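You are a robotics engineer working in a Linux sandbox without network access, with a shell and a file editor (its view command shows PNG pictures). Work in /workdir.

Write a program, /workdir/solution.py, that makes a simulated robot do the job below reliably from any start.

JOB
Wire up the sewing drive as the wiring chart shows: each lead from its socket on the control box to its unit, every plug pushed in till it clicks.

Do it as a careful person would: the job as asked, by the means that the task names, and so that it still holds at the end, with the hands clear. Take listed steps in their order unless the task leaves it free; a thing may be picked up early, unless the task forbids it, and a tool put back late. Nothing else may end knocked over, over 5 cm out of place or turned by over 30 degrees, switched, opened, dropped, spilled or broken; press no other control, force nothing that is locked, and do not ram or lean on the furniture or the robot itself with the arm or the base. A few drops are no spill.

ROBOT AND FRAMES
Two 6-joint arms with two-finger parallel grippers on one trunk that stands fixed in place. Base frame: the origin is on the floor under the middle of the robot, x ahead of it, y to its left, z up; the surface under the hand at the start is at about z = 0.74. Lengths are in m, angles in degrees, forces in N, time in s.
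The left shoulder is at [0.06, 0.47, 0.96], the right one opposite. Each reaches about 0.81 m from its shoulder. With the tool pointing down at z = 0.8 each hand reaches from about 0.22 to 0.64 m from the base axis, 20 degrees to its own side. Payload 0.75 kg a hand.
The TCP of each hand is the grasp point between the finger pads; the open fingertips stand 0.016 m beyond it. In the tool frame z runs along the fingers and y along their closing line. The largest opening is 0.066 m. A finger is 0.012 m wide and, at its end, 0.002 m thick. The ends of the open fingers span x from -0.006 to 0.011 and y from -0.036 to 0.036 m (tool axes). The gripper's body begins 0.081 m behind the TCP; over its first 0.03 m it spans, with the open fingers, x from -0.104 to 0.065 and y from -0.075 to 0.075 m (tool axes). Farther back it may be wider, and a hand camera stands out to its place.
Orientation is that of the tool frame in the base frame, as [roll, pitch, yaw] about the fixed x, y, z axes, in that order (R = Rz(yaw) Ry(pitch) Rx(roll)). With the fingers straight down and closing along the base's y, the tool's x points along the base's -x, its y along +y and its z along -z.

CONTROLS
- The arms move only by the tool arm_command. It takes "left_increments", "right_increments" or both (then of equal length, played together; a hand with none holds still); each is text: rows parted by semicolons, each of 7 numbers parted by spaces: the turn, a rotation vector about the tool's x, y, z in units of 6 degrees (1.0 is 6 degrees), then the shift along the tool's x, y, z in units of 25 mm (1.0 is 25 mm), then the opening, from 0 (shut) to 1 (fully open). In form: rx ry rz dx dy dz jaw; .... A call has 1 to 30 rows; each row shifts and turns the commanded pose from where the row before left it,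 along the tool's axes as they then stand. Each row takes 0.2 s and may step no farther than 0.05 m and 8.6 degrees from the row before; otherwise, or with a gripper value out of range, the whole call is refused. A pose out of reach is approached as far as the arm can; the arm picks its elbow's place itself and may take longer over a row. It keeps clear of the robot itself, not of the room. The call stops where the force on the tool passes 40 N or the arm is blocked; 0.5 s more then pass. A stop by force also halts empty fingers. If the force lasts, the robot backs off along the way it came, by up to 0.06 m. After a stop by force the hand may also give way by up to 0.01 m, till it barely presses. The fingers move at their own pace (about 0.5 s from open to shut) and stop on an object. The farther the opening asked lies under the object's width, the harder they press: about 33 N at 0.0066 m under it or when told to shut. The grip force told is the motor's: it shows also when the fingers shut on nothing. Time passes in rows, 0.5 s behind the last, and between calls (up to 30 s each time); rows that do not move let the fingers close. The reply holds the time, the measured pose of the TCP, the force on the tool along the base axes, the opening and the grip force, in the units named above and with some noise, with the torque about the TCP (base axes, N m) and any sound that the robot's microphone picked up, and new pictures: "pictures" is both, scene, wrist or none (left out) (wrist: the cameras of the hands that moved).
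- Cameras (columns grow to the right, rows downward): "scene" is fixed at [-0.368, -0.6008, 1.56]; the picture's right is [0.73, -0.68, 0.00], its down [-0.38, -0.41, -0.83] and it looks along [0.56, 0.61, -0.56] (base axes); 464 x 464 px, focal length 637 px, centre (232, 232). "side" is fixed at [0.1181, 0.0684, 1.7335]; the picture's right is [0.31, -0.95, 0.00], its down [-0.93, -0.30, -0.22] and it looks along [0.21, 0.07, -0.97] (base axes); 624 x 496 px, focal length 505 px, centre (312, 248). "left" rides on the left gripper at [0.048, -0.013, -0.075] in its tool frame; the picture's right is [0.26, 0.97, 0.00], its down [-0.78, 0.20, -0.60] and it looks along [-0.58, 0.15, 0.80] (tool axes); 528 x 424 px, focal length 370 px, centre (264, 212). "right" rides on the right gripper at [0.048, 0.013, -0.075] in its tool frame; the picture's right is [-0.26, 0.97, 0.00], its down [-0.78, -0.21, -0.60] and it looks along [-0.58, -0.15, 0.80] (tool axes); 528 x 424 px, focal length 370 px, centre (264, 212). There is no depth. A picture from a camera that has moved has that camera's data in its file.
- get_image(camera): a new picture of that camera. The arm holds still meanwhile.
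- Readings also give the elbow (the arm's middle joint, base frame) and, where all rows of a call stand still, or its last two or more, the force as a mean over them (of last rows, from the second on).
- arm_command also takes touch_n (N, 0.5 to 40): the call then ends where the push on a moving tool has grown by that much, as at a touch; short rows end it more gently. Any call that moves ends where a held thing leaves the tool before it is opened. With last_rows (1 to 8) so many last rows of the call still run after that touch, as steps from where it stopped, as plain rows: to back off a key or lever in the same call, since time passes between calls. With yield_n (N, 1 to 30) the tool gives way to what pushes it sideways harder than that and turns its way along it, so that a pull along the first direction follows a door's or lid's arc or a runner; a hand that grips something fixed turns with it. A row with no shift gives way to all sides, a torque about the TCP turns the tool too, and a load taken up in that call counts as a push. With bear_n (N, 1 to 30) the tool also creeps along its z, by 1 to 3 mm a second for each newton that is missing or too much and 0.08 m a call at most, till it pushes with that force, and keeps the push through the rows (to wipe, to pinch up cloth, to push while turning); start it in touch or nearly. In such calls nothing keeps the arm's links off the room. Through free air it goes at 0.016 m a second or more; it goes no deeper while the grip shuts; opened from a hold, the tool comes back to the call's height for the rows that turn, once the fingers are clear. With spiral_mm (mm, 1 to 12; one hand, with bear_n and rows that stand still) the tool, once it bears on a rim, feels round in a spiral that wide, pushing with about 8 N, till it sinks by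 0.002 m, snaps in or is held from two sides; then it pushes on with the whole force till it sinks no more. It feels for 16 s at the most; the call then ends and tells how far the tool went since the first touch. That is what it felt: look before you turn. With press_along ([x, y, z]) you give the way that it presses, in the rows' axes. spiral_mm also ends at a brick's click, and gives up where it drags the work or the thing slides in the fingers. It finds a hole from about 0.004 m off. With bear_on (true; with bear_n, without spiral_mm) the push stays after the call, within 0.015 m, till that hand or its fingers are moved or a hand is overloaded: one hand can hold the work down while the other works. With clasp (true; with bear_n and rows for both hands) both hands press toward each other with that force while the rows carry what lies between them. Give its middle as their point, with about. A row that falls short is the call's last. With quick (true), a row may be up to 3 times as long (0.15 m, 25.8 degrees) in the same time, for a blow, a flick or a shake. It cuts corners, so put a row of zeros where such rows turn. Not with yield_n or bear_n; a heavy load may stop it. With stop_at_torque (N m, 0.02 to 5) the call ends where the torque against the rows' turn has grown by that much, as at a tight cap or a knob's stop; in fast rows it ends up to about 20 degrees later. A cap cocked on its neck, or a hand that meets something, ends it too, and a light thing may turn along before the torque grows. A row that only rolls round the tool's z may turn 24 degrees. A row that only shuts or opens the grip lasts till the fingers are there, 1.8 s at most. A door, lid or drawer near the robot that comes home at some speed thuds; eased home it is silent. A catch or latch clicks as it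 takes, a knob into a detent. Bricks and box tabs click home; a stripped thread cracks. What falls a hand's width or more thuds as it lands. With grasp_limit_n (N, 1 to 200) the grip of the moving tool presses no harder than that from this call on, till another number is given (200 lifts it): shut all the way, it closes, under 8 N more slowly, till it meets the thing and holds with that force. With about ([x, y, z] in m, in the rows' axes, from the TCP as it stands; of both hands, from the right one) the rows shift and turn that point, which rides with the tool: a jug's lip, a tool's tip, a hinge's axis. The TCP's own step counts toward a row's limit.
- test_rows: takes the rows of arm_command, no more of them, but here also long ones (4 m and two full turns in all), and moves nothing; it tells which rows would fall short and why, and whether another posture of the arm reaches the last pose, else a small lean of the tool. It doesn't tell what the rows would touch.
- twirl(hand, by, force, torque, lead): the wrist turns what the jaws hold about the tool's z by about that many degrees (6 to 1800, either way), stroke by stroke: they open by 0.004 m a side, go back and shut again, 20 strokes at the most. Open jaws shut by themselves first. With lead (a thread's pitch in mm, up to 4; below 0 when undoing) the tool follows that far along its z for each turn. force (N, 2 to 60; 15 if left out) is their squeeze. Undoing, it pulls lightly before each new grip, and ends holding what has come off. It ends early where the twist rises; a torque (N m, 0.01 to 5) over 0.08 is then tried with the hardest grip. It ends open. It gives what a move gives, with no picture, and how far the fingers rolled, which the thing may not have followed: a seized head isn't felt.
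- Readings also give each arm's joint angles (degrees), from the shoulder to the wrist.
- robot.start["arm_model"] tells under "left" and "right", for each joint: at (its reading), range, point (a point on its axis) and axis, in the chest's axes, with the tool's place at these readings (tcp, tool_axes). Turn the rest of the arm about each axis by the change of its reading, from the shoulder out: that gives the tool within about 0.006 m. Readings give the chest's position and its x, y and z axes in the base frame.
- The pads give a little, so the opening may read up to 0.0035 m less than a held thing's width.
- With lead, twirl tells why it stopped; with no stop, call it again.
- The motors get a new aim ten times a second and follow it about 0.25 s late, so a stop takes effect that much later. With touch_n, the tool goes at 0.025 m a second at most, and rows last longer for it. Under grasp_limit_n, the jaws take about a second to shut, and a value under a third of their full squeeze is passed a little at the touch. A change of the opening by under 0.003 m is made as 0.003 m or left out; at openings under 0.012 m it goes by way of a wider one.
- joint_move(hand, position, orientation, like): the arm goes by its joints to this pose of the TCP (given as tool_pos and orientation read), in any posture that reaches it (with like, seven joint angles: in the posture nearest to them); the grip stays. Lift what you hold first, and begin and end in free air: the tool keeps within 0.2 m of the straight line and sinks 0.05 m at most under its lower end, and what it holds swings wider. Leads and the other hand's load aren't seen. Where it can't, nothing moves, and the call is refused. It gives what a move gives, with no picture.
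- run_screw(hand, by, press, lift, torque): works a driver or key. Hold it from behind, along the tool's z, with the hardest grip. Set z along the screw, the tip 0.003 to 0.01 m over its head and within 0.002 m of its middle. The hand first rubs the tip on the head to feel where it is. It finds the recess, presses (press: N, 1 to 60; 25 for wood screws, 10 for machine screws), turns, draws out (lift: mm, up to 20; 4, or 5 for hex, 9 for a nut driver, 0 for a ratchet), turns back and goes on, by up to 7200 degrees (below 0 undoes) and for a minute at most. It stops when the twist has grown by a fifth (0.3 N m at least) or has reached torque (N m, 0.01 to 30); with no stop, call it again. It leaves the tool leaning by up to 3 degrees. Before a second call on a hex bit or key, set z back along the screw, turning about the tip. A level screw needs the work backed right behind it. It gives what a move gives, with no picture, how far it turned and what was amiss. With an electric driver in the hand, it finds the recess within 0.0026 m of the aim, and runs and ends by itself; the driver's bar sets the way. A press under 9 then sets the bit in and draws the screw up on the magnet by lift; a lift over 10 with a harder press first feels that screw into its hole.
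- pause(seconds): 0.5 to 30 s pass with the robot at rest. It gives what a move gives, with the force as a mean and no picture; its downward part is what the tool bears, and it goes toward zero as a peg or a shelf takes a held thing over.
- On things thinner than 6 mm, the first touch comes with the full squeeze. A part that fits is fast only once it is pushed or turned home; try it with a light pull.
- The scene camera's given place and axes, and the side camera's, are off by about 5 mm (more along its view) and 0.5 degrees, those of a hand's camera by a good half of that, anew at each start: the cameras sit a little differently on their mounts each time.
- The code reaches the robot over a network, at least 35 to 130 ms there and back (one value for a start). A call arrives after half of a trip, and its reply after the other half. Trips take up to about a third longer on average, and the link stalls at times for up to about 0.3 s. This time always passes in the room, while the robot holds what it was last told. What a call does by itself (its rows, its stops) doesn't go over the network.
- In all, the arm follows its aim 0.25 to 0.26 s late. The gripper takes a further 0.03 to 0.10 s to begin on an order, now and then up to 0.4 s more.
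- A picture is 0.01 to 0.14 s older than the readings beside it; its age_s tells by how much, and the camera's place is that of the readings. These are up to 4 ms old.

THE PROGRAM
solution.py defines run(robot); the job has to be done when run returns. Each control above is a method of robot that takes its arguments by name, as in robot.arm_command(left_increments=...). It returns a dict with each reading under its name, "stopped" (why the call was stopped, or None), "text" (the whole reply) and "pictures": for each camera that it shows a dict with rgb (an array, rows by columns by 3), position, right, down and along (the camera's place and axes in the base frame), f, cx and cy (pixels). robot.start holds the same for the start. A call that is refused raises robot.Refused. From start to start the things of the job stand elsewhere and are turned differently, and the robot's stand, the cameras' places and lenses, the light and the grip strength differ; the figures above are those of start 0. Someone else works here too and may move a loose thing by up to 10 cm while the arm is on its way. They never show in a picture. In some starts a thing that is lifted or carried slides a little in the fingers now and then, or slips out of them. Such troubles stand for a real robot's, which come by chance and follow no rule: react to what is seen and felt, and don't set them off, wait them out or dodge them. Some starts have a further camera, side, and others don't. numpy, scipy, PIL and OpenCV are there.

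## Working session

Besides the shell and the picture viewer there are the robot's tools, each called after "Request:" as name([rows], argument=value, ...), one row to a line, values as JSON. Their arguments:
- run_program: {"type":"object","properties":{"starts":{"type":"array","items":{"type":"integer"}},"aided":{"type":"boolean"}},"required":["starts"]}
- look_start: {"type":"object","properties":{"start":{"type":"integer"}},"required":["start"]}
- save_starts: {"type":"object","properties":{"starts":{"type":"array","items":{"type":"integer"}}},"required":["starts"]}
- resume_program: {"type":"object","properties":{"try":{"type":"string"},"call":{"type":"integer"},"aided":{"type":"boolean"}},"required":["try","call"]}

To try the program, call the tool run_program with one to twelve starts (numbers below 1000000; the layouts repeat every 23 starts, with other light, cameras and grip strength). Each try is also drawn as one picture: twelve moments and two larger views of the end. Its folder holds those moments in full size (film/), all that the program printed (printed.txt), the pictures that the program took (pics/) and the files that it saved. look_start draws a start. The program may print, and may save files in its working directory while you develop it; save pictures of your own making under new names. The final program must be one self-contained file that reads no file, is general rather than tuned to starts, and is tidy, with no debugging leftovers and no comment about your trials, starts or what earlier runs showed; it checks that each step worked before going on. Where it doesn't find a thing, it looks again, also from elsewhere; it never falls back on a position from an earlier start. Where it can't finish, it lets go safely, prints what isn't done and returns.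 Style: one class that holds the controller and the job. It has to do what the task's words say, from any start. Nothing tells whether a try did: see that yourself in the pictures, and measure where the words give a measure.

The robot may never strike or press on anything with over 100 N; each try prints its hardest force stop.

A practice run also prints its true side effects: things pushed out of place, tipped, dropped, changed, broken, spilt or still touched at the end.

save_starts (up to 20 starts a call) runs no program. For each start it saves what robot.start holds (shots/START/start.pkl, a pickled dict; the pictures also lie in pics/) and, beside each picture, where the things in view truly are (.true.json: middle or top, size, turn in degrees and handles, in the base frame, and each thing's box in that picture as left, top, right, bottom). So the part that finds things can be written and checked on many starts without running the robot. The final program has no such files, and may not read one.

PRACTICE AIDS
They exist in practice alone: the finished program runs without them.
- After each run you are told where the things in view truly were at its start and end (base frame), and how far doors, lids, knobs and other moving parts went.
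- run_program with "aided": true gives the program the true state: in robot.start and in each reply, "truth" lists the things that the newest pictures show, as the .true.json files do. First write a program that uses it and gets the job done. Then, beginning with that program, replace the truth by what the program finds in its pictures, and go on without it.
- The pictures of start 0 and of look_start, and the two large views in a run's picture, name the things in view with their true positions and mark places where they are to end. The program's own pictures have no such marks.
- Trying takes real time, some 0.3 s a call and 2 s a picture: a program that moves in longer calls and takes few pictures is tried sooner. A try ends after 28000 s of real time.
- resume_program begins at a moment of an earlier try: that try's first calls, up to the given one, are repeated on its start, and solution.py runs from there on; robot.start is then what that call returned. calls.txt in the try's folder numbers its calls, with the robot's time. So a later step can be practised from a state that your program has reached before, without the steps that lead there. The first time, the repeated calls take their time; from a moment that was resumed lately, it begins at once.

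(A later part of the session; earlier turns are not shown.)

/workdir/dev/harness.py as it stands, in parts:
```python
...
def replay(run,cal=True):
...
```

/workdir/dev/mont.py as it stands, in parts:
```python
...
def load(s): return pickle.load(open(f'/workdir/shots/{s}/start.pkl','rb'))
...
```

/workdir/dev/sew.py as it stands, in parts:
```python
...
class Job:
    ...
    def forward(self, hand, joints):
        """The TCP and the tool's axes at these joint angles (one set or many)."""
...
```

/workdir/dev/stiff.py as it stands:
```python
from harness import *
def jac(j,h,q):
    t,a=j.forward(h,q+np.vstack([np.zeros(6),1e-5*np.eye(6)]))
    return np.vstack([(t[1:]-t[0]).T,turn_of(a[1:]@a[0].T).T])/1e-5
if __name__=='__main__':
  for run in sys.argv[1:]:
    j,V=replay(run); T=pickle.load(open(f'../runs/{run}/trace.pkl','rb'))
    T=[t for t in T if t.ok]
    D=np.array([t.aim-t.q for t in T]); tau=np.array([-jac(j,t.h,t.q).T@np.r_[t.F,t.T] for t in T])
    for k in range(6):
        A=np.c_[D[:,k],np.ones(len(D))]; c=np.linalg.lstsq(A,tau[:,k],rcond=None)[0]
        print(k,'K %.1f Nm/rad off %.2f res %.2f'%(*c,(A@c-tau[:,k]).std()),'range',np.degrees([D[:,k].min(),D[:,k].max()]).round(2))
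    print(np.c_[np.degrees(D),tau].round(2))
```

View /workdir/runs/020_start0/film.png

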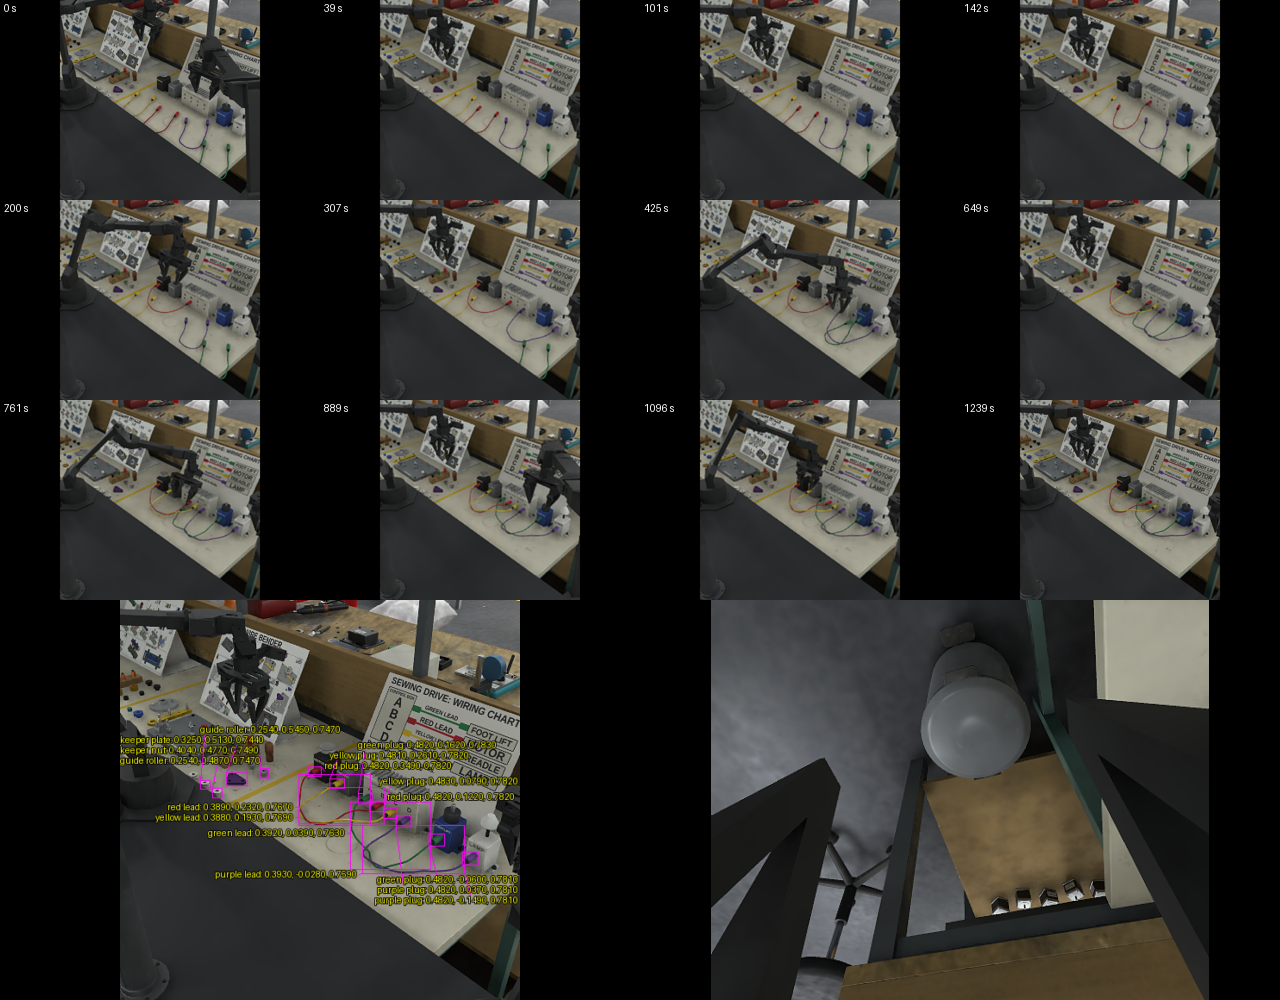

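```bash
cd /workdir; cut -c1-330 runs/020_start0/log.txt
```

```text
[71] True True [0.5007 0.1049 0.6248] 60
[71] left [-1.13 -0.07  0.12  4.71  0.26 -2.73 -0.33  0.09 -0.01] [-0.3124  1.6805  1.5239] [0.28 1.49 0.67 0.43 0.34 0.3 ]
[71] right [ 0.55 -0.19  0.02 -0.03 -1.9   0.52  0.06  0.05  0.01] [-2.8119  3.0949  6.9774] [0.57 1.32 1.1  0.38 0.65 0.48]
[71] checkpoint s1 call 57
[101] scan False pic 25 [('r', 376, 227, 18), ('p', 405, 67, 37), ('r', 405, 131, 17), ('y', 415, 312, 21), ('p', 466, -11, 37), ('g', 348, -91, 33), ('g', 403, -174, 33), ('y', 378, 405, 22)]
[101] WORK red [0.405 0.132 0.747] -> B [0.501 0.126 0.782]
[106]  grasp left cost 0.00 lean 20 roll 0 along 0 w 28 depth 5.0 cross 0.00 pic 26
[116]  held [ 3.5 -1.1 12.9] lean 20.4 yaw -0.4 m 0.95 world [0.3969 0.1303 0.8096] 17.9 89.0 [([0.395, 0.126, 0.811], 17.0, 90)] pic 27
[116]  pick True w 0.0135 fit [0.4047 0.1317 0.7486] tilt -3.0 match 0.87
[120]  held [ 3.7 -1.1 12.7] lean 20.5 yaw -0.3 m 0.97 world [0.4482 0.1245 0.7821] 1.0 90.0 [([0.446, 0.12, 0.783], 0.0, 91)] pic 28
[120]  hole [-0.   0.2 -0. ] roll -0
[133]   ! left ['heard: snap']
[135]  push True F [-22.4   2.9  -3.8] waist 5.3 [([0.482, 0.12, 0.782], 2.0, 90)] | -8.0,0.5,0.3 -5.1,-0.8,-1.2 -0.4,0.4,-0.2 1.3,-1.1,0.8 1.9,-0.1,-0.0 2.4,-0.1,0.1 3.4,-0.3,0.1 3.7,-0.3,0.1 3.9,0.0,0.2 4.5,0.1,0.4 5.3,0.2,0.1 5.5,0.1,0.1 6.0,0.1,0.0 6.3,0.0,0.1 6.9,0.1,0.3 10.3,0.5,0.2 10.1,0.4,0.2
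[142] RESULT True wired
[142] checkpoint s2 call 107
[156] scan False pic 33 [('p', 405, 67, 37), ('y', 415, 312, 21), ('r', 380, 234, 31), ('p', 466, -11, 37), ('g', 347, -91, 33), ('g', 403, -174, 33), ('y', 378, 405, 22)]
[156] WORK red [0.38  0.234 0.747] -> MOTOR [0.498 0.355 0.782]
[160]  grasp left cost 0.08 lean 20 roll 0 along 0 w 28 depth 5.1 cross 0.00 pic 34
[171]  held [ 2.6 -1.1 13.6] lean 20.5 yaw 0.2 m 0.95 world [0.3703 0.2279 0.8132] 31.6 88.7 [([0.369, 0.223, 0.814], 30.0, 90)] pic 35
[171]  pick True w 0.0135 fit [0.3792 0.2329 0.749 ] tilt -3.5 match 0.84
[176]  held [ 2.7 -1.1 13.6] lean 20.5 yaw 0.4 m 0.95 world [0.4454 0.3542 0.7819] 0.9 89.8 [([0.445, 0.35, 0.783], 0.0, 91)] pic 36
[176]  hole [-0.  0. -0.] roll 12
[189]   ! left ['heard: snap']
[190]  push True F [-19.9   4.1  -5.6] waist 1.6 [([0.482, 0.349, 0.782], 3.0, 89)] | -8.2,-0.6,-0.2 -4.4,0.6,-0.5 -0.7,-0.8,0.4 1.9,0.2,-0.2 2.6,0.2,-0.2 4.3,0.5,-0.2 4.8,0.3,-0.3 6.1,0.1,-0.3 6.2,0.2,-0.3 6.5,0.3,-0.2 6.5,0.1,-0.2 6.6,0.2,-0.2 7.0,0.2,0.1 7.1,0.2,0.1 9.4,0.3,0.4 10.0,0.4,0.5 10.1,0.5,0.5
[196] RESULT True wired
[196] checkpoint s3 call 157
[211] scan False pic 41 [('p', 405, 67, 37), ('y', 415, 312, 21), ('p', 466, -11, 36), ('g', 347, -92, 33), ('y', 378, 405, 22), ('g', 403, -175, 33)]
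[211] WORK purple [0.405 0.068 0.747] -> D [0.501 0.042 0.782]
[215]  grasp left cost 0.00 lean 20 roll 0 along 0 w 28 depth 5.0 cross 0.00 pic 42
[226]  held [ 2.5 -1.1 12.1] lean 21.4 yaw -0.4 m 0.91 world [0.3972 0.06   0.8075] 39.2 88.8 [([0.395, 0.055, 0.808], 38.0, 90)] pic 43
[226]  pick True w 0.0137 fit [0.404  0.0668 0.7485] tilt -3.4 match 0.84
[230]  held [ 2.5 -1.1 12.2] lean 21.4 yaw -0.1 m 0.93 world [0.4472 0.0416 0.7795] 1.2 89.6 [([0.444, 0.037, 0.781], 0.0, 91)] pic 44
[230]  hole [-0.   0.2 -0.5] roll -0
[244]   ! left ['heard: snap']
[246]  push True F [-28.3  10.5  -3.2] waist 6.5 [([0.482, 0.036, 0.782], 3.0, 90)] | -9.3,-1.4,-0.4 -2.9,0.3,1.1 -1.6,-0.6,0.2 1.3,-0.0,-1.5 1.5,-0.0,-1.5 2.3,0.1,-1.3 2.3,0.1,-1.2 2.4,0.1,-1.1 2.8,0.4,-0.9 3.6,0.4,0.5 4.1,0.7,0.8 4.9,0.7,0.6 5.7,0.5,0.8 6.1,0.7,0.7 9.0,0.6,0.9 10.2,0.6,1.0 9.8,0.4,0.9
[253] RESULT True wired
[253] checkpoint s4 call 207
[267] scan False pic 49 [('y', 415, 312, 21), ('p', 467, -12, 28), ('g', 348, -91, 33), ('y', 377, 405, 22), ('g', 403, -174, 33)]
[267] WORK purple [ 0.468 -0.013  0.747] -> LAMP [ 0.503 -0.145  0.782]
[272]  grasp right cost 0.02 lean 22 roll 0 along 0 w 28 depth 4.9 cross 0.00 pic 50
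[283]  held [ 5.3 -0.  11.2] lean 22.3 yaw -0.6 m 0.93 world [ 0.4552 -0.0199  0.8076] 28.0 87.9 [([0.452, -0.024, 0.808], 28.0, 89)] pic 51
[283]  pick True w 0.0135 fit [ 0.4666 -0.0139  0.7479] tilt -2.9 match 0.92
[287]  held [ 5.2 -0.1 11.3] lean 22.3 yaw -0.6 m 0.91 world [ 0.4502 -0.1475  0.7808] 0.2 89.8 [([0.446, -0.152, 0.781], 0.0, 91)] pic 52
[287]  hole UNSEEN roll -0
[298]   ! right ['heard: snap']
[300]  push True F [-15.8  -2.9  -3.4] waist -3.3 [([0.482, -0.149, 0.781], -1.0, 93)] | -8.9,-0.4,-0.4 -3.4,0.6,1.0 -1.9,-0.9,-0.4 1.2,-0.5,-0.3 2.1,-0.4,-0.3 3.1,-0.3,-0.1 3.6,-0.2,-0.1 4.4,-0.3,-0.2 4.6,-0.2,-0.2 5.0,0.1,0.1 5.5,0.1,-0.0 5.5,0.2,0.0 9.1,0.1,0.2 9.1,-0.5,0.2
[308] RESULT True wired
[308] checkpoint s5 call 254
[322] scan False pic 57 [('y', 415, 312, 21), ('g', 403, -174, 33), ('y', 378, 405, 22), ('g', 347, -91, 33)]
[322] WORK green [ 0.404 -0.175  0.747] -> FOOT LIFT [ 0.502 -0.055  0.782]
[325]  grasp right cost 0.46 lean 17 roll 0 along 0 w 28 depth 5.3 cross 0.00 pic 58
[336]  held [ 4.4 -0.2 10.8] lean 14.5 yaw -0.6 m 0.91 world [ 0.3928 -0.1836  0.8098] 32.9 90.2 [([0.388, -0.187, 0.81], 33.0, 92)] pic 59
[336]  pick True w 0.0135 fit [ 0.4037 -0.1752  0.747 ] tilt -3.0 match 0.84
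[340]  held [ 4.5 -0.1 10.8] lean 15.3 yaw -0.3 m 0.93 world [ 0.4492 -0.0574  0.7814] 0.4 88.9 [([0.446, -0.061, 0.782], 0.0, 91)] pic 60
[340]  hole UNSEEN roll 3
[360]   ! right ['heard: snap']
[361]  push True F [-27.5  -5.2  -4.9] waist -7.2 [([0.482, -0.059, 0.783], -3.0, 86)] | -7.6,-1.1,-1.1 -4.4,1.2,0.4 -0.9,-1.2,0.3 1.2,-0.3,-0.0 2.5,0.1,-0.1 3.3,-0.1,-0.2 4.1,0.2,-0.3 4.5,0.2,-0.4 5.5,0.4,-0.6 5.5,0.5,-0.6 5.5,0.6,-0.6 5.5,0.7,-0.6 5.5,0.6,-0.5 5.6,0.7,-0.6 5.7,0.8,-0.5 5.8,0.7,-0.4 5.9,0.7,-0.4 7.3,0.5,0.5 8.6
[370] RESULT True wired
[370] checkpoint s6 call 312
[384] scan False pic 65 [('g', 436, -35, -33), ('y', 415, 312, 21), ('y', 378, 405, 22)]
[384] WORK green [ 0.437 -0.036  0.747] -> A [0.5   0.168 0.782]
[389]  grasp left cost 0.13 lean 23 roll 0 along 0 w 28 depth 5.0 cross 0.00 pic 66
[397]  pick False w 0.0 fit [ 0.4346 -0.0353  0.7494] tilt -3.5 match 0.81
[406] RESULT False SETBACK
[406] checkpoint s7 call 337
[421] scan False pic 71 [('y', 415, 312, 21), ('g', 471, -13, -13), ('y', 378, 405, 22)]
[421] WORK green [ 0.471 -0.013  0.747] -> A [0.5   0.168 0.782]
[425]  grasp left cost 0.49 lean 28 roll 0 along -4 w 28 depth 4.8 cross 0.00 pic 72
[436]  held [ 0.4 -1.1 18.1] lean 28.3 yaw -0.0 m 0.90 world [ 0.459  -0.0122  0.8084] -13.2 88.8 [([0.455, -0.017, 0.81], -14.0, 90)] pic 73
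[436]  pick True w 0.0135 fit [ 0.4684 -0.0129  0.7502] tilt -4.1 match 0.86
[442]  held [ 0.5 -1.1 17.8] lean 27.9 yaw 0.0 m 0.86 world [0.4477 0.1678 0.781 ] 1.0 90.5 [([0.445, 0.163, 0.782], 0.0, 91)] pic 74
[442]  hole UNSEEN roll -0
[460]  push False F [-36.2   9.9   1.5] waist 5.9 [([0.479, 0.161, 0.783], 4.0, 88)] | -8.6,-0.8,0.0 -3.9,0.1,-0.1 -1.3,-0.4,0.3 1.3,-0.3,-0.6 2.3,0.4,-0.7 3.2,0.4,-0.9 3.7,0.4,-0.8 4.2,0.3,-0.9 4.5,0.3,-0.9 4.9,0.5,-1.0 5.1,0.4,-1.0 5.4,0.6,-0.7 6.1,0.5,0.2 6.5,0.4,0.6 7.0,0.3,1.0 7.2,0.3,1.0 7.6,0.2,1.1 8.0,0.2,1.0 8.1,0.3,1.0
[461]  held [ 2.  -1.1 18.9] lean 42.7 yaw -1.1 m 0.88 world [0.4478 0.1639 0.7831] 1.9 77.0 [([0.446, 0.159, 0.784], 3.0, 78)] pic 75
[465]  held [ 2.2 -1.1 18.4] lean 43.1 yaw -0.7 m 0.86 world [0.4488 0.1664 0.7814] 0.9 89.6 [([0.447, 0.161, 0.782], -1.0, 91)] pic 76
[465]  hole UNSEEN roll -1
[486]  push False F [-36.5   7.4   0.5] waist 6.8 [([0.479, 0.161, 0.783], 5.0, 88)] | -8.5,0.2,-0.5 -4.4,-0.2,0.5 -1.0,-0.1,0.2 1.6,0.5,-0.9 2.6,0.7,-0.9 3.3,0.3,-1.0 3.7,0.2,-1.0 4.5,0.0,-0.8 4.7,0.1,-0.8 4.8,0.1,-0.7 5.0,0.1,-0.8 5.5,-0.0,-0.7 6.1,-0.1,-0.1 6.3,-0.2,0.0 6.3,-0.3,0.0 6.6,-0.3,0.5 6.9,-0.3,0.5 7.0,-0.3,0.4 7.4,
[487]  held [ 9.4 -0.7 14. ] lean 54.7 yaw -1.2 m 0.86 world [0.4485 0.1644 0.7843] 2.3 79.6 [([0.446, 0.159, 0.784], 2.0, 81)] pic 77
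[490]  held [ 9.7 -0.8 13.3] lean 54.6 yaw -1.2 m 0.84 world [0.4477 0.167  0.7817] 1.1 90.0 [([0.446, 0.162, 0.782], -2.0, 91)] pic 78
[490]  hole UNSEEN roll -2
[509]  push False F [-36.    8.2  -1. ] waist 6.4 [([0.478, 0.161, 0.783], 6.0, 87)] | -8.7,0.2,-0.6 -4.3,-0.5,0.1 -1.1,0.2,0.1 0.4,-0.9,0.0 0.8,-1.2,-1.4 0.8,-1.4,-1.9 0.8,-1.4,-1.9 0.9,-1.4,-1.9 1.0,-1.2,-1.8 3.3,0.6,-0.8 3.5,0.5,-0.9 3.6,0.6,-0.8 3.7,0.6,-0.7 3.8,0.6,-0.5 4.6,0.6,0.2 5.5,0.7,1.2 5.6,0.6,1.4 5.8,0.6,1.5 6.0,0.
[510]  held [ 9.4 -0.7 14. ] lean 65.2 yaw -0.1 m 0.76 world [0.4492 0.1666 0.7853] 4.9 80.3 [([0.447, 0.161, 0.786], 5.0, 81)] pic 79
[520]  laid near [0.361 0.081 0.808]
[525] RESULT False SETBACK
[525] checkpoint s8 call 460
[539] scan False pic 84 [('y', 414, 312, 21), ('y', 377, 405, 22)]
[539] WORK yellow [0.415 0.312 0.747] -> C [0.501 0.084 0.782]
[542]  grasp left cost 0.12 lean 20 roll 0 along 0 w 28 depth 5.0 cross 0.00 pic 85
[553]  held [ 3.3 -1.2 12. ] lean 19.3 yaw 1.0 m 0.93 world [0.4059 0.3065 0.8122] 24.6 89.1 [([0.406, 0.302, 0.813], 24.0, 91)] pic 86
[553]  pick True w 0.0137 fit [0.4153 0.3121 0.7481] tilt -2.8 match 0.84
[559]  held [ 3.3 -1.2 12.1] lean 19.2 yaw 0.8 m 0.95 world [0.4479 0.0829 0.7809] 0.9 89.8 [([0.446, 0.079, 0.782], 0.0, 91)] pic 87
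[559]  hole [ 0.  -0.1 -0.4] roll 0
[572]   ! left ['heard: snap']
[573]  push True F [-26.4   9.7  -3.9] waist 4.7 [([0.483, 0.078, 0.782], 1.0, 90)] | -7.8,-0.0,0.2 -5.4,0.5,-0.2 0.2,-0.0,-0.4 1.0,0.7,-0.4 1.7,0.5,-0.5 2.1,0.5,-0.5 3.5,0.6,-0.4 4.0,0.7,-0.5 4.7,0.7,-0.5 5.2,0.8,-0.5 6.2,0.5,-0.5 6.5,0.4,-0.4 6.5,0.6,-0.4 7.8,0.7,0.0 10.4,1.1,0.5 10.2,1.1,0.5
[580] RESULT True wired
[580] checkpoint s9 call 509
[595] scan False pic 92 [('y', 386, 397, 73), ('g', 456, 140, 8)]
[595] WORK yellow [0.386 0.397 0.747] -> TREADLE [0.499 0.265 0.782]
[598]  grasp left cost 0.01 lean 20 roll 0 along 0 w 28 depth 5.1 cross 0.00 pic 93
[609]  held [ 3.1 -1.  15. ] lean 21.1 yaw 0.4 m 0.93 world [0.3847 0.3882 0.8119] 75.0 89.1 [([0.385, 0.383, 0.813], 74.0, 90)] pic 94
[609]  pick True w 0.0135 fit [0.387  0.3963 0.7492] tilt -3.9 match 0.82
[615]  held [ 3.3 -1.1 14.6] lean 21.6 yaw 0.6 m 0.95 world [0.4459 0.2642 0.7819] 1.3 89.4 [([0.445, 0.26, 0.783], 0.0, 91)] pic 95
[615]  hole [-0.  0. -0.] roll 3
[633]   ! left ['heard: snap']
[633]  push False F [-35.1   9.2  -0.1] waist 3.4 [([0.482, 0.259, 0.783], 3.0, 86)] | -7.8,0.6,-0.7 -4.3,-1.1,0.1 -1.5,0.1,0.1 1.6,0.4,-0.8 1.9,0.4,-0.8 2.0,0.5,-0.8 2.4,0.4,-0.8 3.2,0.5,-0.6 3.6,0.6,-0.5 3.6,0.7,-0.4 3.7,0.7,-0.4 4.9,0.4,-0.2 5.3,0.5,-0.1 5.4,0.4,0.3 5.8,0.4,0.4 6.2,0.7,0.5 6.5,0.7,0.7 6.9,0.7,1.1 7.3,0.7,1.3 
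[634]   ! left ['stopped in row 3 (left hand): the force on the tool passed its limit at 40 N (the readings are from after the stop); the commanded pose is now the measured one']
[634]  held [-2.  -1.1 22. ] lean 25.6 yaw -0.4 m 0.95 world [0.4836 0.2642 0.7808] 3.3 88.3 [([0.482, 0.259, 0.782], 2.0, 89)] pic 96
[636]   ! left ['stopped in row 4 (left hand): the held thing left the tool; the commanded pose is now the measured one']
[636]  hole None roll 5
[642] RESULT False SETBACK
[642] checkpoint s10 call 566
[656] scan False pic 101 [('y', 507, 281, 30), ('g', 455, 140, 9)]
[656] WORK yellow [0.508 0.281 0.748] -> TREADLE [0.499 0.265 0.782]
[656] RESULT False SETBACK
[656] checkpoint s11 call 576
[671] scan False pic 105 [('g', 456, 140, 8), ('y', 508, 280, 31)]
[671] WORK yellow [0.508 0.28  0.747] -> TREADLE [0.499 0.265 0.782]
[671] RESULT False SETBACK
[671] checkpoint s12 call 586
[686] scan False pic 109 [('y', 506, 286, 4), ('g', 456, 140, 8)]
[686] WORK green [0.457 0.14  0.747] -> A [0.5   0.168 0.782]
[690]  inspect FAILED pic 109
[693] RESULT False SETBACK
[693] checkpoint s13 call 599
[707] scan False pic 114 [('g', 456, 140, 8), ('y', 508, 281, 31)]
[707] WORK green [0.456 0.14  0.747] -> A [0.5   0.168 0.782]
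[711]  inspect FAILED pic 114
[714] RESULT False SETBACK
[714] checkpoint s14 call 612
[728] scan False pic 119 [('y', 508, 280, 31)]
[728] WORK yellow [0.509 0.281 0.747] -> TREADLE [0.499 0.265 0.782]
[728] RESULT False SETBACK
[728] checkpoint s15 call 622
[743] scan False pic 123 [('g', 456, 140, 9), ('y', 507, 280, 30)]
[743] WORK yellow [0.508 0.281 0.747] -> TREADLE [0.499 0.265 0.782]
[743] RESULT False SETBACK
[743] checkpoint s16 call 632
[758] scan False pic 127 [('y', 507, 287, 2), ('g', 456, 140, 8)]
[758] WORK green [0.457 0.141 0.747] -> A [0.5   0.168 0.782]
[761]  grasp left cost 4.04 lean 30 roll 0 along -9 w 28 depth 4.8 cross 0.93 pic 128
[773]  held [-5.5 -0.8 22. ] lean 29.1 yaw 0.3 m 0.68 world [0.4454 0.1394 0.7987] 10.1 88.9 [([0.44, 0.134, 0.801], 10.0, 88)] pic 129
[773]  pick True w 0.0137 fit [0.4554 0.1399 0.7485] tilt -4.1 match 0.54
[782]  laid near [0.37  0.181 0.824]
[785] RESULT True moved
[785] checkpoint s17 call 663
[799] scan False pic 134 [('y', 507, 280, 29), ('g', 414, 181, 35)]
[799] WORK green [0.414 0.182 0.747] -> A [0.5   0.168 0.782]
[802]  grasp left cost 0.61 lean 20 roll 0 along 4 w 21 depth 5.1 cross 0.08 pic 135
[813]  held [ 7.1 -1.1 12.4] lean 21.3 yaw 0.8 m 0.85 world [0.4051 0.1772 0.8084] 36.8 88.7 [([0.403, 0.172, 0.81], 37.0, 89)] pic 136
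[813]  pick True w 0.0137 fit [0.4145 0.1812 0.7488] tilt -4.7 match 0.62
[817]  held [ 7.5 -1.2 11.6] lean 21.5 yaw 1.1 m 0.93 world [0.4462 0.1674 0.7818] 1.1 89.7 [([0.444, 0.163, 0.783], 0.0, 91)] pic 137
[817]  hole [-0.   0.  -0.2] roll 1
[835]  push False F [-33.8  10.5  -7. ] waist 5.1 [([0.479, 0.162, 0.782], 3.0, 89)] | -8.0,-0.5,0.4 -3.9,-0.1,0.2 -0.9,0.5,0.1 1.0,-0.4,-0.3 2.3,0.7,-0.8 2.3,0.7,-0.7 2.8,0.7,-0.6 3.5,0.8,-1.1 3.7,0.8,-0.9 3.9,0.7,-1.0 3.9,0.8,-0.9 4.1,0.8,-0.9 4.9,0.6,-0.4 5.3,0.5,-0.3 6.0,0.5,-0.2 6.6,0.5,-0.2 6.8,0.6,-0.2 7.0,0.7,0.0 7.4,0.9
[836]  held [ 7.9 -1.2 11.1] lean 24.3 yaw 0.3 m 0.92 world [0.4497 0.1667 0.785 ] 3.1 88.7 [([0.448, 0.162, 0.786], 2.0, 90)] pic 138
[839]  held [ 7.8 -1.1 11.3] lean 24.5 yaw 0.3 m 0.95 world [0.4475 0.1652 0.7808] 0.8 90.0 [([0.446, 0.161, 0.782], -1.0, 91)] pic 139
[839]  hole [-0.   0.1 -0.2] roll -0
[857]   ! left ['heard: snap']
[858]  push True F [-32.6   7.6  -7. ] waist 5.7 [([0.482, 0.162, 0.783], 4.0, 88)] | -7.6,-1.2,0.7 -4.8,0.8,0.0 -0.4,0.5,0.2 1.0,-0.6,-1.3 1.7,0.4,-1.2 2.3,0.4,-1.2 2.4,0.4,-1.2 3.0,0.6,-1.2 3.5,0.6,-1.0 3.8,0.5,-1.0 3.7,0.5,-0.9 3.8,0.5,-0.9 5.0,0.6,-0.1 5.1,0.5,0.1 5.2,0.6,0.3 5.8,0.4,0.5 6.6,0.6,0.8 6.9,0.6,0.7 7.1,0.7,1.1 9
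[866] RESULT True wired
[866] checkpoint s18 call 746
[880] scan False pic 144 [('y', 507, 280, 29)]
[880] WORK yellow [0.507 0.28  0.747] -> TREADLE [0.499 0.265 0.782]
[880] RESULT False SETBACK
[880] checkpoint s19 call 756
[894] scan False pic 148 [('y', 508, 280, 31)]
[894] WORK yellow [0.508 0.28  0.747] -> TREADLE [0.499 0.265 0.782]
[894] RESULT False SETBACK
[894] checkpoint s20 call 766
[909] scan False pic 152 [('y', 508, 280, 31)]
[909] WORK yellow [0.509 0.281 0.747] -> TREADLE [0.499 0.265 0.782]
[909] RESULT False SETBACK
[909] checkpoint s21 call 776
[923] scan False pic 156 [('y', 507, 281, 30)]
[923] WORK yellow [0.507 0.281 0.748] -> TREADLE [0.499 0.265 0.782]
[923] RESULT False SETBACK
[923] checkpoint s22 call 786
[937] scan False pic 160 [('y', 507, 281, 27)]
[937] WORK yellow [0.507 0.282 0.748] -> TREADLE [0.499 0.265 0.782]
[937] RESULT False SETBACK
[937] checkpoint s23 call 796
[952] scan False pic 164 [('y', 507, 281, 30)]
[952] WORK yellow [0.507 0.282 0.748] -> TREADLE [0.499 0.265 0.782]
[952] RESULT False SETBACK
[952] checkpoint s24 call 806
[966] scan False pic 168 [('y', 507, 280, 30)]
[966] WORK yellow [0.508 0.28  0.747] -> TREADLE [0.499 0.265 0.782]
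[966] RESULT False SETBACK
[966] checkpoint s25 call 816
[981] scan False pic 172 [('y', 507, 281, 27)]
[981] WORK yellow [0.507 0.282 0.748] -> TREADLE [0.499 0.265 0.782]
[981] RESULT False SETBACK
[981] checkpoint s26 call 826
[996] scan False pic 176 [('y', 507, 280, 29)]
[996] WORK yellow [0.508 0.281 0.747] -> TREADLE [0.499 0.265 0.782]
[996] RESULT False SETBACK
[996] checkpoint s27 call 836
[1010] scan False pic 180 []
[1010] checkpoint s28 call 846
[1038] scan True pic 192 [('y', 504, 269, 0)]
[1038] WORK yellow [0.505 0.27  0.748] -> TREADLE [0.499 0.265 0.782]
[1041]  grasp left cost 1.31 lean 30 roll 8 along -9 w 28 depth 2.5 cross 0.12 pic 193
[1045]  pick False w 0.036 fit [0.495  0.2723 0.7497] tilt 4.8 match 0.06
[1052] RESULT False SETBACK
[1052] checkpoint s29 call 881
[1065] scan False pic 198 []
[1065] checkpoint s30 call 891
[1093] scan True pic 210 [('y', 504, 270, -1)]
[1093] WORK yellow [0.504 0.27  0.748] -> TREADLE [0.499 0.265 0.782]
[1096]  grasp left cost 1.30 lean 30 roll 8 along -9 w 28 depth 2.5 cross 0.12 pic 211
[1100]  pick False w 0.0356 fit [0.4951 0.2723 0.7494] tilt 4.1 match 0.06
[1106] RESULT False SETBACK
[1106] checkpoint s31 call 926
[1120] scan False pic 216 [('y', 507, 281, 29)]
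[1120] WORK yellow [0.507 0.281 0.748] -> TREADLE [0.499 0.265 0.782]
[1120] RESULT False SETBACK
[1120] checkpoint s32 call 936
[1134] scan False pic 220 [('y', 506, 286, 2)]
[1134] WORK yellow [0.506 0.287 0.747] -> TREADLE [0.499 0.265 0.782]
[1137]  grasp left cost 2.43 lean 24 roll 4 along -6 w 21 depth 4.3 cross 0.09 pic 221
[1141]  pick False w 0.029 fit [0.4938 0.2668 0.7475] tilt 1.5 match 0.12
[1147] RESULT False SETBACK
[1147] checkpoint s33 call 955
[1161] scan False pic 226 [('y', 507, 280, 31)]
[1161] WORK yellow [0.508 0.28  0.747] -> TREADLE [0.499 0.265 0.782]
[1161] RESULT False SETBACK
[1161] checkpoint s34 call 965
[1175] scan False pic 230 [('y', 506, 287, 3)]
[1175] WORK yellow [0.507 0.287 0.747] -> TREADLE [0.499 0.265 0.782]
[1178]  grasp left cost 2.82 lean 25 roll 8 along -6 w 21 depth 3.4 cross 0.10 pic 231
[1182]  pick False w 0.0286 fit [0.4933 0.2689 0.7484] tilt -0.2 match 0.19
[1189] RESULT False SETBACK
[1189] checkpoint s35 call 984
[1203] scan False pic 236 []
[1203] checkpoint s36 call 994
[1232] scan True pic 248 [('y', 504, 269, 0)]
[1232] WORK yellow [0.505 0.27  0.748] -> TREADLE [0.499 0.265 0.782]
[1236]  inspect FAILED pic 248
[1239] RESULT False SETBACK
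```

```bash
cd /workdir; ls -la --time-style=full-iso runs/020_start0 | awk '{print $7,$9}' | sed -n '2,14p'; head -c 600 runs/020_start0/calls.txt; echo; cat dev/ex.py
```

```text
14:49:53.123481251 .
14:29:02.159428488 ..
00:00:00.000000000 calls.txt
14:49:53.059481249 film
00:00:00.000000000 film.png
14:49:27.978695803 log.txt
14:49:26.130545921 pics
14:29:02.445292124 printed.txt
14:30:06.109773431 s1.pkl
14:40:37.171457802 s10.pkl
14:40:47.342789836 s11.pkl
14:40:59.139458729 s12.pkl
14:41:13.487459334 s13.pkl
1 1.8 s arm_command
2 4.7 s arm_command
3 7.0 s arm_command
4 7.0 s get_image
5 9.4 s arm_command
6 11.8 s arm_command
7 11.8 s get_image
8 14.1 s arm_command
9 14.1 s get_image
10 15.6 s arm_command
11 15.6 s get_image
12 16.9 s arm_command
13 16.9 s get_image
14 19.1 s arm_command
15 19.2 s get_image
16 21.3 s arm_command
17 21.3 s get_image
18 23.2 s arm_command
19 23.2 s get_image
20 25.2 s arm_command
21 25.3 s get_image
22 27.3 s arm_command
23 27.4 s get_image
24 29.2 s arm_command
25 29.3 s get_image
26 31.5 s arm_command
27 32.7 s arm_command
28 34.0 s arm_command
29 35.3 s arm_comman
from harness import *
from stiff import jac
class Ex:
  def __init__(x,robot,run='010_start0',cp='front',h='right',sock='FOOT LIFT',col='green'):
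    x.j=j=Dev.restore(robot,run,cp); x.h=h; x.arm=j.arms[h]; x.col=col
    x.s=j.sockets[sock]; x.B=j.B; x.tip=j.tip; x.R=turn(UP*np.radians(j.row[2])); x.d=x.R[:,0]
  def rd(x,tag):
    j,h=x.j,x.h; t,a=j.pose(h); n=j.now; e=(t+a@x.tip-x.s.place)@x.R*1e3
    T=sorted([(t['centre'],t['yaw'],t['tilt']) for t in n.get('truth',[]) if t['name']==x.col+' plug'],key=lambda t:np.linalg.norm(t[0]-x.s.place))[:1]
    j.log(tag,e.round(1),'F',n[h+'_contact_force'],'D',np.degrees(x.arm.aim-j.read_joints(h)).round(2),'rot',np.degrees(turn_of(a@x.B.T)).round(1),n[h+'_width'],T)
    return e*1e-3
  def jq(x,p): return x.j.inverse(x.h,x.s.place+x.R@p-x.B@x.tip,x.B)
  def approach(x,off=(0,0),last=-.007):
    j,h=x.j,x.h; off=np.r_[0,off]
    j.move(h,x.s.place-x.d*.045-x.B@x.tip,x.B); x.rd('back')
    j.move(h,x.s.place-x.d*.025-x.B@x.tip,x.B,step=.005); e=x.rd('fw')
    for k in (-.019,-.014,-.010,last):
        j.send(h,[x.arm.aim+x.jq(off+[k,0,0])-x.jq(e)]); e=x.rd('%.3f'%k)
    return e
  def push(x,off,beta,step=2.,n=16,sign=1,quiet=True):
    j,h=x.j,x.h; K=np.array([70,250,210,40,120,15.]); t,a=j.pose(h); e=(t+a@x.tip-x.s.place)@x.R
    f=x.R@[1,np.tan(np.radians(beta))*(1 if h=='right' else -1),0]*sign
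    J=jac(j,h,j.joints(h)); W=np.r_[f,np.cross(x.B@x.tip,f)]; S=[]
    for i in range(n):
        dq=J.T@W*step/K+x.jq(np.array([e[0],*off]))-j.joints(h)
        ok=j.send(h,[x.arm.aim+dq]); t,a=j.pose(h); e=(t+a@x.tip-x.s.place)@x.R; S.append(round(float(e[0])*1e3,1))
        if not quiet: x.rd('push')
        if not ok or 'heard' in j.now['text'] or e[0]<-.012: break
    x.rd(f'end F={step*(i+1)}'); j.log('   ',S)
    j.send(h,list(j.joint_path(h,x.arm.aim,j.read_joints(h)+x.arm.sag))); x.rd('relaxed')
  def quiet_approach(x,off):
    j,h=x.j,x.h; off=np.r_[0,off]
    j.move(h,x.s.place-x.d*.04-x.B@x.tip,x.B)
    j.move(h,x.s.place-x.d*.025-x.B@x.tip,x.B,step=.005)
    for k in (-.019,-.014,-.010,-.007,-.0045):
        t,a=j.pose(h); e=(t+a@x.tip-x.s.place)@x.R
        j.send(h,[x.arm.aim+x.jq(off+[k,0,0])-x.jq(e)])
        if k==-.007: x.rd('pre')
```

```bash
cd /workdir/dev; cat > t.py <<'E'
from harness import *
j,V=replay('020_start0'); T=pickle.load(open('/workdir/runs/020_start0/trace.pkl','rb'))
for name,t0,t1 in (('B',124,135.5),('LAMP',291,300),('TREADLE',619,633.5),('A',843,858.5)):
    print(name)
    for t in T:
        if t0<t.t<t1:
            p,a=j.forward(t.h,t.q+j.arms[t.h].error[:6])
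            print('%.1f'%t.t,((p-j.sockets[name].place)*1e3).round(1),'yaw %.1f lean %.1f roll %.1f'%(np.degrees(-a[0,1]),np.degrees(np.arcsin(a[0,2])),np.degrees(a[2,1])),t.F,t.T,np.degrees(t.aim-t.q).round(1))
E
python3 t.py
```

```text
B
124.2 [-26.   -0.8  13.3] yaw 3.3 lean 21.8 roll -1.5 [-5.9  5.1  0.6] [-0.07 -0.06  0.03] [ 0.4 -0.   0.1  0.1 -0.6 -0.1]
125.0 [-25.4   0.   12.6] yaw 3.5 lean 21.6 roll -1.4 [-8.5  6.1  3.1] [-0.02 -0.11 -0.03] [ 0.5  0.1  0.   0.3 -0.8 -0.3]
125.7 [-25.   -0.   12.7] yaw 3.5 lean 21.7 roll -1.4 [-9.7  6.3  4.7] [0.02 0.12 0.04] [ 1.  -0.1 -0.   0.4 -1.  -0.1]
126.5 [-23.9  -0.1  12.6] yaw 3.5 lean 21.8 roll -1.5 [-9.3  2.6  2.2] [0.08 0.15 0.21] [ 1.4 -0.2 -0.1  0.5 -1.   0.1]
127.2 [-23.6  -0.   12.6] yaw 3.3 lean 21.8 roll -1.5 [-10.7   3.5   2.2] [0.09 0.08 0.08] [ 1.9 -0.2 -0.4  0.6 -0.8  0.2]
128.0 [-23.4   0.5  12.9] yaw 2.9 lean 21.5 roll -1.5 [-14.8   5.2   0.6] [-0.09 -0.06  0.  ] [ 2.2 -0.2 -0.6  1.3 -0.7 -0.6]
128.7 [-22.8   0.3  13.1] yaw 3.4 lean 21.6 roll -1.6 [-15.5   6.3   0.8] [-0.2   0.02 -0.06] [ 2.6 -0.2 -0.8  1.8 -0.7 -0.9]
129.5 [-22.1   0.2  12.8] yaw 3.9 lean 21.7 roll -1.4 [-18.4   5.8   1. ] [-0.21  0.07  0.01] [ 3.1 -0.4 -0.7  2.  -1.1 -0.4]
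130.2 [-21.9   0.2  12.7] yaw 3.8 lean 21.6 roll -1.4 [-16.2   2.8   1.5] [-0.01  0.28  0.17] [ 3.6 -0.5 -0.7  2.2 -1.4 -0. ]
131.0 [-21.4   0.2  12.6] yaw 3.5 lean 21.8 roll -1.3 [-18.9   3.4   1.1] [-0.05  0.35  0.25] [ 4.1 -0.7 -0.8  2.2 -1.5  0.3]
131.7 [-21.1   0.5  12.6] yaw 2.7 lean 21.9 roll -1.0 [-23.3   4.7   1. ] [-0.12  0.08  0.01] [ 4.6 -0.7 -1.   2.  -1.6 -0.1]
132.5 [-20.5   0.4  12.8] yaw 3.1 lean 21.9 roll -1.2 [-19.6   1.4   0.4] [0.13 0.38 0.02] [ 5.1 -0.8 -1.2  1.9 -1.6 -0. ]
133.2 [-17.2   1.   12.6] yaw 3.1 lean 22.1 roll -1.8 [-22.4   2.9  -3.8] [-0.01  0.28 -0.05] [ 5.3 -0.9 -1.5  1.9 -0.9 -0.3]
134.6 [-17.3   0.8  12.6] yaw 3.2 lean 22.1 roll -1.8 [ 0.2 -1.2 -0.3] [ 0.07 -0.01 -0.03] [ 0.  -0.5  0.  -0.  -0.2  0.2]
LAMP
291.4 [-24.5   0.3  11.8] yaw -1.3 lean 23.2 roll 0.8 [-8.6 -7.5  3. ] [ 0.03 -0.12 -0.02] [-0.2  0.6 -0.4 -0.8 -0.4  0.5]
292.1 [-23.6   0.4  11.7] yaw -1.2 lean 23.4 roll 0.8 [-9.8 -8.1  4.7] [ 0.03  0.   -0.01] [-0.4  0.7 -0.7 -0.5 -0.3  0.4]
292.9 [-22.6   0.6  11.8] yaw -1.5 lean 23.5 roll 0.9 [-7.7 -4.2  2.9] [-0.13  0.13 -0.1 ] [-0.7  0.5 -0.8 -0.7 -0.3  0. ]
293.6 [-22.1   0.6  11.8] yaw -1.3 lean 23.4 roll 0.9 [-13.9  -7.8   3.3] [ 0.1  -0.1  -0.02] [-1.1  0.5 -1.  -1.1 -0.3 -0.1]
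294.4 [-21.2   0.5  11.8] yaw -1.1 lean 23.4 roll 0.7 [-16.   -8.4   2.7] [ 0.14  0.01 -0.11] [-1.4  0.3 -1.  -1.4 -0.5  0.1]
295.1 [-21.    0.5  11.8] yaw -1.0 lean 23.3 roll 0.6 [-14.3  -6.4   1.6] [ 0.02  0.12 -0.15] [-1.8  0.2 -1.  -1.7 -0.7  0.4]
296.1 [-20.6   0.8  12. ] yaw -0.9 lean 23.4 roll 0.6 [-17.   -6.4   1.2] [-0.09  0.13  0.01] [-2.2  0.  -1.1 -2.  -0.9  0.8]
296.8 [-20.1   0.9  11.9] yaw -1.3 lean 23.5 roll 0.8 [-19.1  -6.4   1.9] [-0.02  0.32  0.  ] [-2.7 -0.1 -1.1 -2.1 -1.1  0.5]
297.6 [-20.1   1.   11.9] yaw -1.2 lean 23.5 roll 0.7 [-21.5  -6.    0.9] [-0.05  0.22 -0.13] [-3.2 -0.2 -1.3 -2.2 -1.1  0.3]
298.3 [-16.6   0.6  12. ] yaw -0.8 lean 23.8 roll 1.1 [-15.8  -2.9  -3.4] [-0.11  0.43 -0.01] [-3.3 -0.3 -1.4 -2.3 -0.4  0.7]
299.8 [-16.6   0.1  12. ] yaw -0.9 lean 23.7 roll 1.1 [ 2.8  1.9 -0.5] [-0.17  0.03  0.  ] [ 0.1 -0.5 -0.  -0.1 -0.2  0.1]
TREADLE
619.4 [-26.9  -0.7  13.5] yaw 2.8 lean 22.4 roll 2.0 [-6.7  2.2  2.2] [-0.04  0.03 -0.04] [ 0.3  0.1 -0.2  0.3 -0.2 -0.1]
620.1 [-26.5  -0.8  13.6] yaw 3.0 lean 22.4 roll 2.0 [-7.6  4.7  1.4] [-0.01 -0.05 -0.08] [ 0.4  0.1 -0.3  0.2 -0.4  0.1]
620.9 [-26.4  -0.7  13.6] yaw 3.0 lean 22.3 roll 2.1 [-9.5  3.1  1. ] [0.1  0.09 0.08] [ 0.7 -0.1 -0.4  0.5 -0.6  0.1]
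621.6 [-26.   -0.6  13.6] yaw 2.8 lean 22.1 roll 2.0 [-9.6  3.   1.5] [0.07 0.04 0.08] [ 0.7 -0.3 -0.6  1.3 -0.6 -0.7]
622.4 [-25.3  -0.6  13.7] yaw 3.0 lean 22.3 roll 2.0 [-10.5   2.6   0.7] [0.05 0.23 0.01] [ 0.8 -0.5 -0.6  1.8 -0.6 -1.2]
623.1 [-24.9  -0.5  13.8] yaw 3.0 lean 22.4 roll 2.2 [-13.1   3.7  -2.7] [-0.23  0.18 -0.05] [ 1.  -0.7 -0.8  1.9 -0.8 -1. ]
623.9 [-24.9  -0.6  13.8] yaw 3.2 lean 22.5 roll 2.2 [-16.1   4.4  -3.3] [-0.22  0.11 -0.01] [ 1.4 -0.8 -1.   1.5 -1.  -0.4]
624.6 [-24.8  -0.6  13.8] yaw 3.2 lean 22.5 roll 2.2 [-15.    3.7  -4.5] [-0.18  0.2   0.02] [ 1.7 -1.  -1.2  1.2 -1.2  0.3]
625.4 [-23.7  -0.5  14.1] yaw 2.5 lean 22.5 roll 2.3 [-16.5   2.   -3.8] [0.06 0.31 0.11] [ 1.9 -1.2 -1.4  1.3 -1.2 -0.2]
626.1 [-23.2  -0.6  14.2] yaw 3.1 lean 22.5 roll 2.1 [-18.7   3.6  -5. ] [-0.16  0.24 -0.09] [ 2.1 -1.3 -1.6  1.2 -1.3  0.1]
626.9 [-23.1  -0.8  14.7] yaw 3.2 lean 22.3 roll 1.9 [-21.2   4.   -4. ] [-0.13  0.21  0.08] [ 2.3 -1.3 -1.7  1.8 -1.4  0.1]
627.6 [-22.7  -0.6  14.7] yaw 3.0 lean 22.3 roll 1.9 [-21.5   3.3  -3.7] [-0.03  0.32  0.14] [ 2.4 -1.3 -1.9  2.5 -1.6 -0.4]
628.4 [-22.3  -0.4  14.9] yaw 3.0 lean 22.4 roll 2.0 [-25.1   5.5  -2.3] [-0.27  0.33  0.19] [ 2.6 -1.3 -2.1  2.9 -1.7 -0.6]
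629.1 [-22.   -0.4  15. ] yaw 3.1 lean 22.5 roll 2.0 [-26.3   5.   -1.9] [-0.23  0.46  0.14] [ 2.7 -1.2 -2.4  3.  -1.7 -0.5]
629.9 [-21.6  -0.4  15.4] yaw 3.0 lean 22.5 roll 2.1 [-33.2   6.8  -1.1] [-0.49  0.25  0.09] [ 3.  -1.1 -2.7  3.1 -1.9 -0.4]
630.6 [-21.2  -0.4  15.5] yaw 3.1 lean 22.6 roll 2.1 [-34.3   6.8  -0.4] [-0.42  0.32  0.06] [ 3.2 -1.  -3.   3.  -2.  -0. ]
631.4 [-18.6  -0.4  15.9] yaw 3.0 lean 22.7 roll 2.3 [-35.1   9.2  -0.1] [-0.36  0.21  0.13] [ 3.4 -1.2 -2.8  2.7 -2.4  0.1]
632.7 [-18.1  -0.2  15.9] yaw 3.0 lean 22.5 roll 2.3 [0.1 0.2 0.1] [ 0.12  0.03 -0.1 ] [-0.1 -0.6  0.2  0.5 -0.4 -0.6]
A
843.2 [-24.2   0.7  13.1] yaw 2.7 lean 25.4 roll -1.5 [-6.   4.4  1.7] [ 0.04 -0.02  0.01] [ 0.1  0.5 -0.2 -0.  -0.4 -0.1]
844.0 [-22.8  -0.3  11.6] yaw 2.7 lean 25.4 roll -1.5 [-5.7  3.9  1.4] [0.   0.   0.06] [ 0.2  0.3 -0.1  0.  -0.4 -0.2]
844.7 [-22.1   0.6  11.7] yaw 2.9 lean 25.4 roll -1.6 [-5.1  3.   1.5] [ 0.15  0.06 -0.04] [ 0.3  0.3 -0.4  0.1 -0.3 -0.2]
845.5 [-21.5   0.5  11.8] yaw 3.0 lean 25.4 roll -1.5 [-9.6  4.1  0.6] [-0.06 -0.03 -0.02] [ 0.7 -0.  -0.5  0.2 -0.4  0.1]
846.2 [-21.3   0.5  11.8] yaw 3.1 lean 25.4 roll -1.4 [-9.4  5.  -0.7] [0.   0.08 0.06] [ 1.2 -0.3 -0.5  0.1 -0.7  0.5]
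847.0 [-20.8   0.9  11.8] yaw 2.7 lean 25.3 roll -1.4 [-9.   2.2 -1.9] [0.06 0.11 0.05] [ 1.5 -0.5 -0.6  0.5 -0.8  0.1]
847.7 [-20.3   0.9  12. ] yaw 2.8 lean 25.4 roll -1.5 [-7.8  0.6 -3.6] [-0.04  0.35  0.04] [ 1.8 -0.7 -0.7  0.7 -0.8 -0.1]
848.4 [-20.    0.7  12. ] yaw 3.0 lean 25.4 roll -1.7 [-11.2   2.1  -5.5] [-0.06  0.37  0.01] [ 2.1 -0.9 -1.   0.9 -0.7  0. ]
849.2 [-20.    0.9  12.1] yaw 2.7 lean 25.3 roll -1.5 [-14.9   4.5  -7.8] [-0.18  0.17 -0.07] [ 2.4 -1.  -1.2  1.3 -0.8 -0.4]
850.0 [-19.9   0.8  12.2] yaw 2.9 lean 25.2 roll -1.6 [-14.6   2.1  -8.9] [-0.28  0.24 -0.09] [ 2.7 -1.1 -1.3  1.9 -0.8 -0.8]
850.7 [-18.8   0.8  12.8] yaw 3.2 lean 25.6 roll -1.7 [-14.1   1.1  -8.2] [-0.22  0.47  0.02] [ 3.  -1.3 -1.5  1.8 -0.8 -0.2]
851.5 [-18.7   0.9  13.1] yaw 2.7 lean 25.5 roll -1.4 [-20.2   4.   -9.2] [-0.22  0.21 -0.11] [ 3.5 -1.3 -1.7  1.8 -0.9 -0.2]
852.2 [-18.6   0.9  13.3] yaw 2.7 lean 25.5 roll -1.4 [-18.9   2.6  -9. ] [0.   0.36 0.02] [ 3.9 -1.3 -2.   1.8 -1.1 -0.2]
853.0 [-18.    0.7  13.4] yaw 2.8 lean 25.4 roll -1.4 [-21.4   2.3  -8.9] [ 0.07  0.38 -0.07] [ 4.2 -1.4 -2.1  2.1 -1.3 -0.5]
853.7 [-17.2   0.8  13.6] yaw 3.2 lean 25.6 roll -1.8 [-21.9   2.3  -7.4] [-0.04  0.56  0.13] [ 4.6 -1.3 -2.4  2.1 -1.1  0. ]
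854.5 [-16.9   1.   13.6] yaw 2.8 lean 25.5 roll -1.6 [-29.8   6.8  -7.4] [-0.22  0.3  -0.01] [ 4.9 -1.3 -2.7  2.3 -1.1 -0. ]
855.2 [-16.7   1.   14.1] yaw 3.2 lean 25.4 roll -1.9 [-31.1   7.6  -7.3] [-0.47  0.39 -0.06] [ 5.1 -1.1 -3.1  2.7 -1.   0.1]
856.0 [-14.7   0.8  14.4] yaw 3.2 lean 25.6 roll -1.7 [-32.    8.7  -6.5] [-0.43  0.44  0.07] [ 5.4 -1.1 -3.1  2.8 -1.1  0.3]
856.7 [-12.7   0.9  14.3] yaw 2.8 lean 25.8 roll -1.5 [-32.6   7.6  -7. ] [-0.42  0.4   0.1 ] [ 5.7 -1.1 -3.2  2.5 -1.2  0.6]
858.3 [-13.    0.8  14.2] yaw 2.7 lean 25.8 roll -1.2 [-2.7  0.9  0.7] [-0.02 -0.18  0.01] [ 0.1 -0.6  0.1 -0.1 -0.4 -0.1]
```

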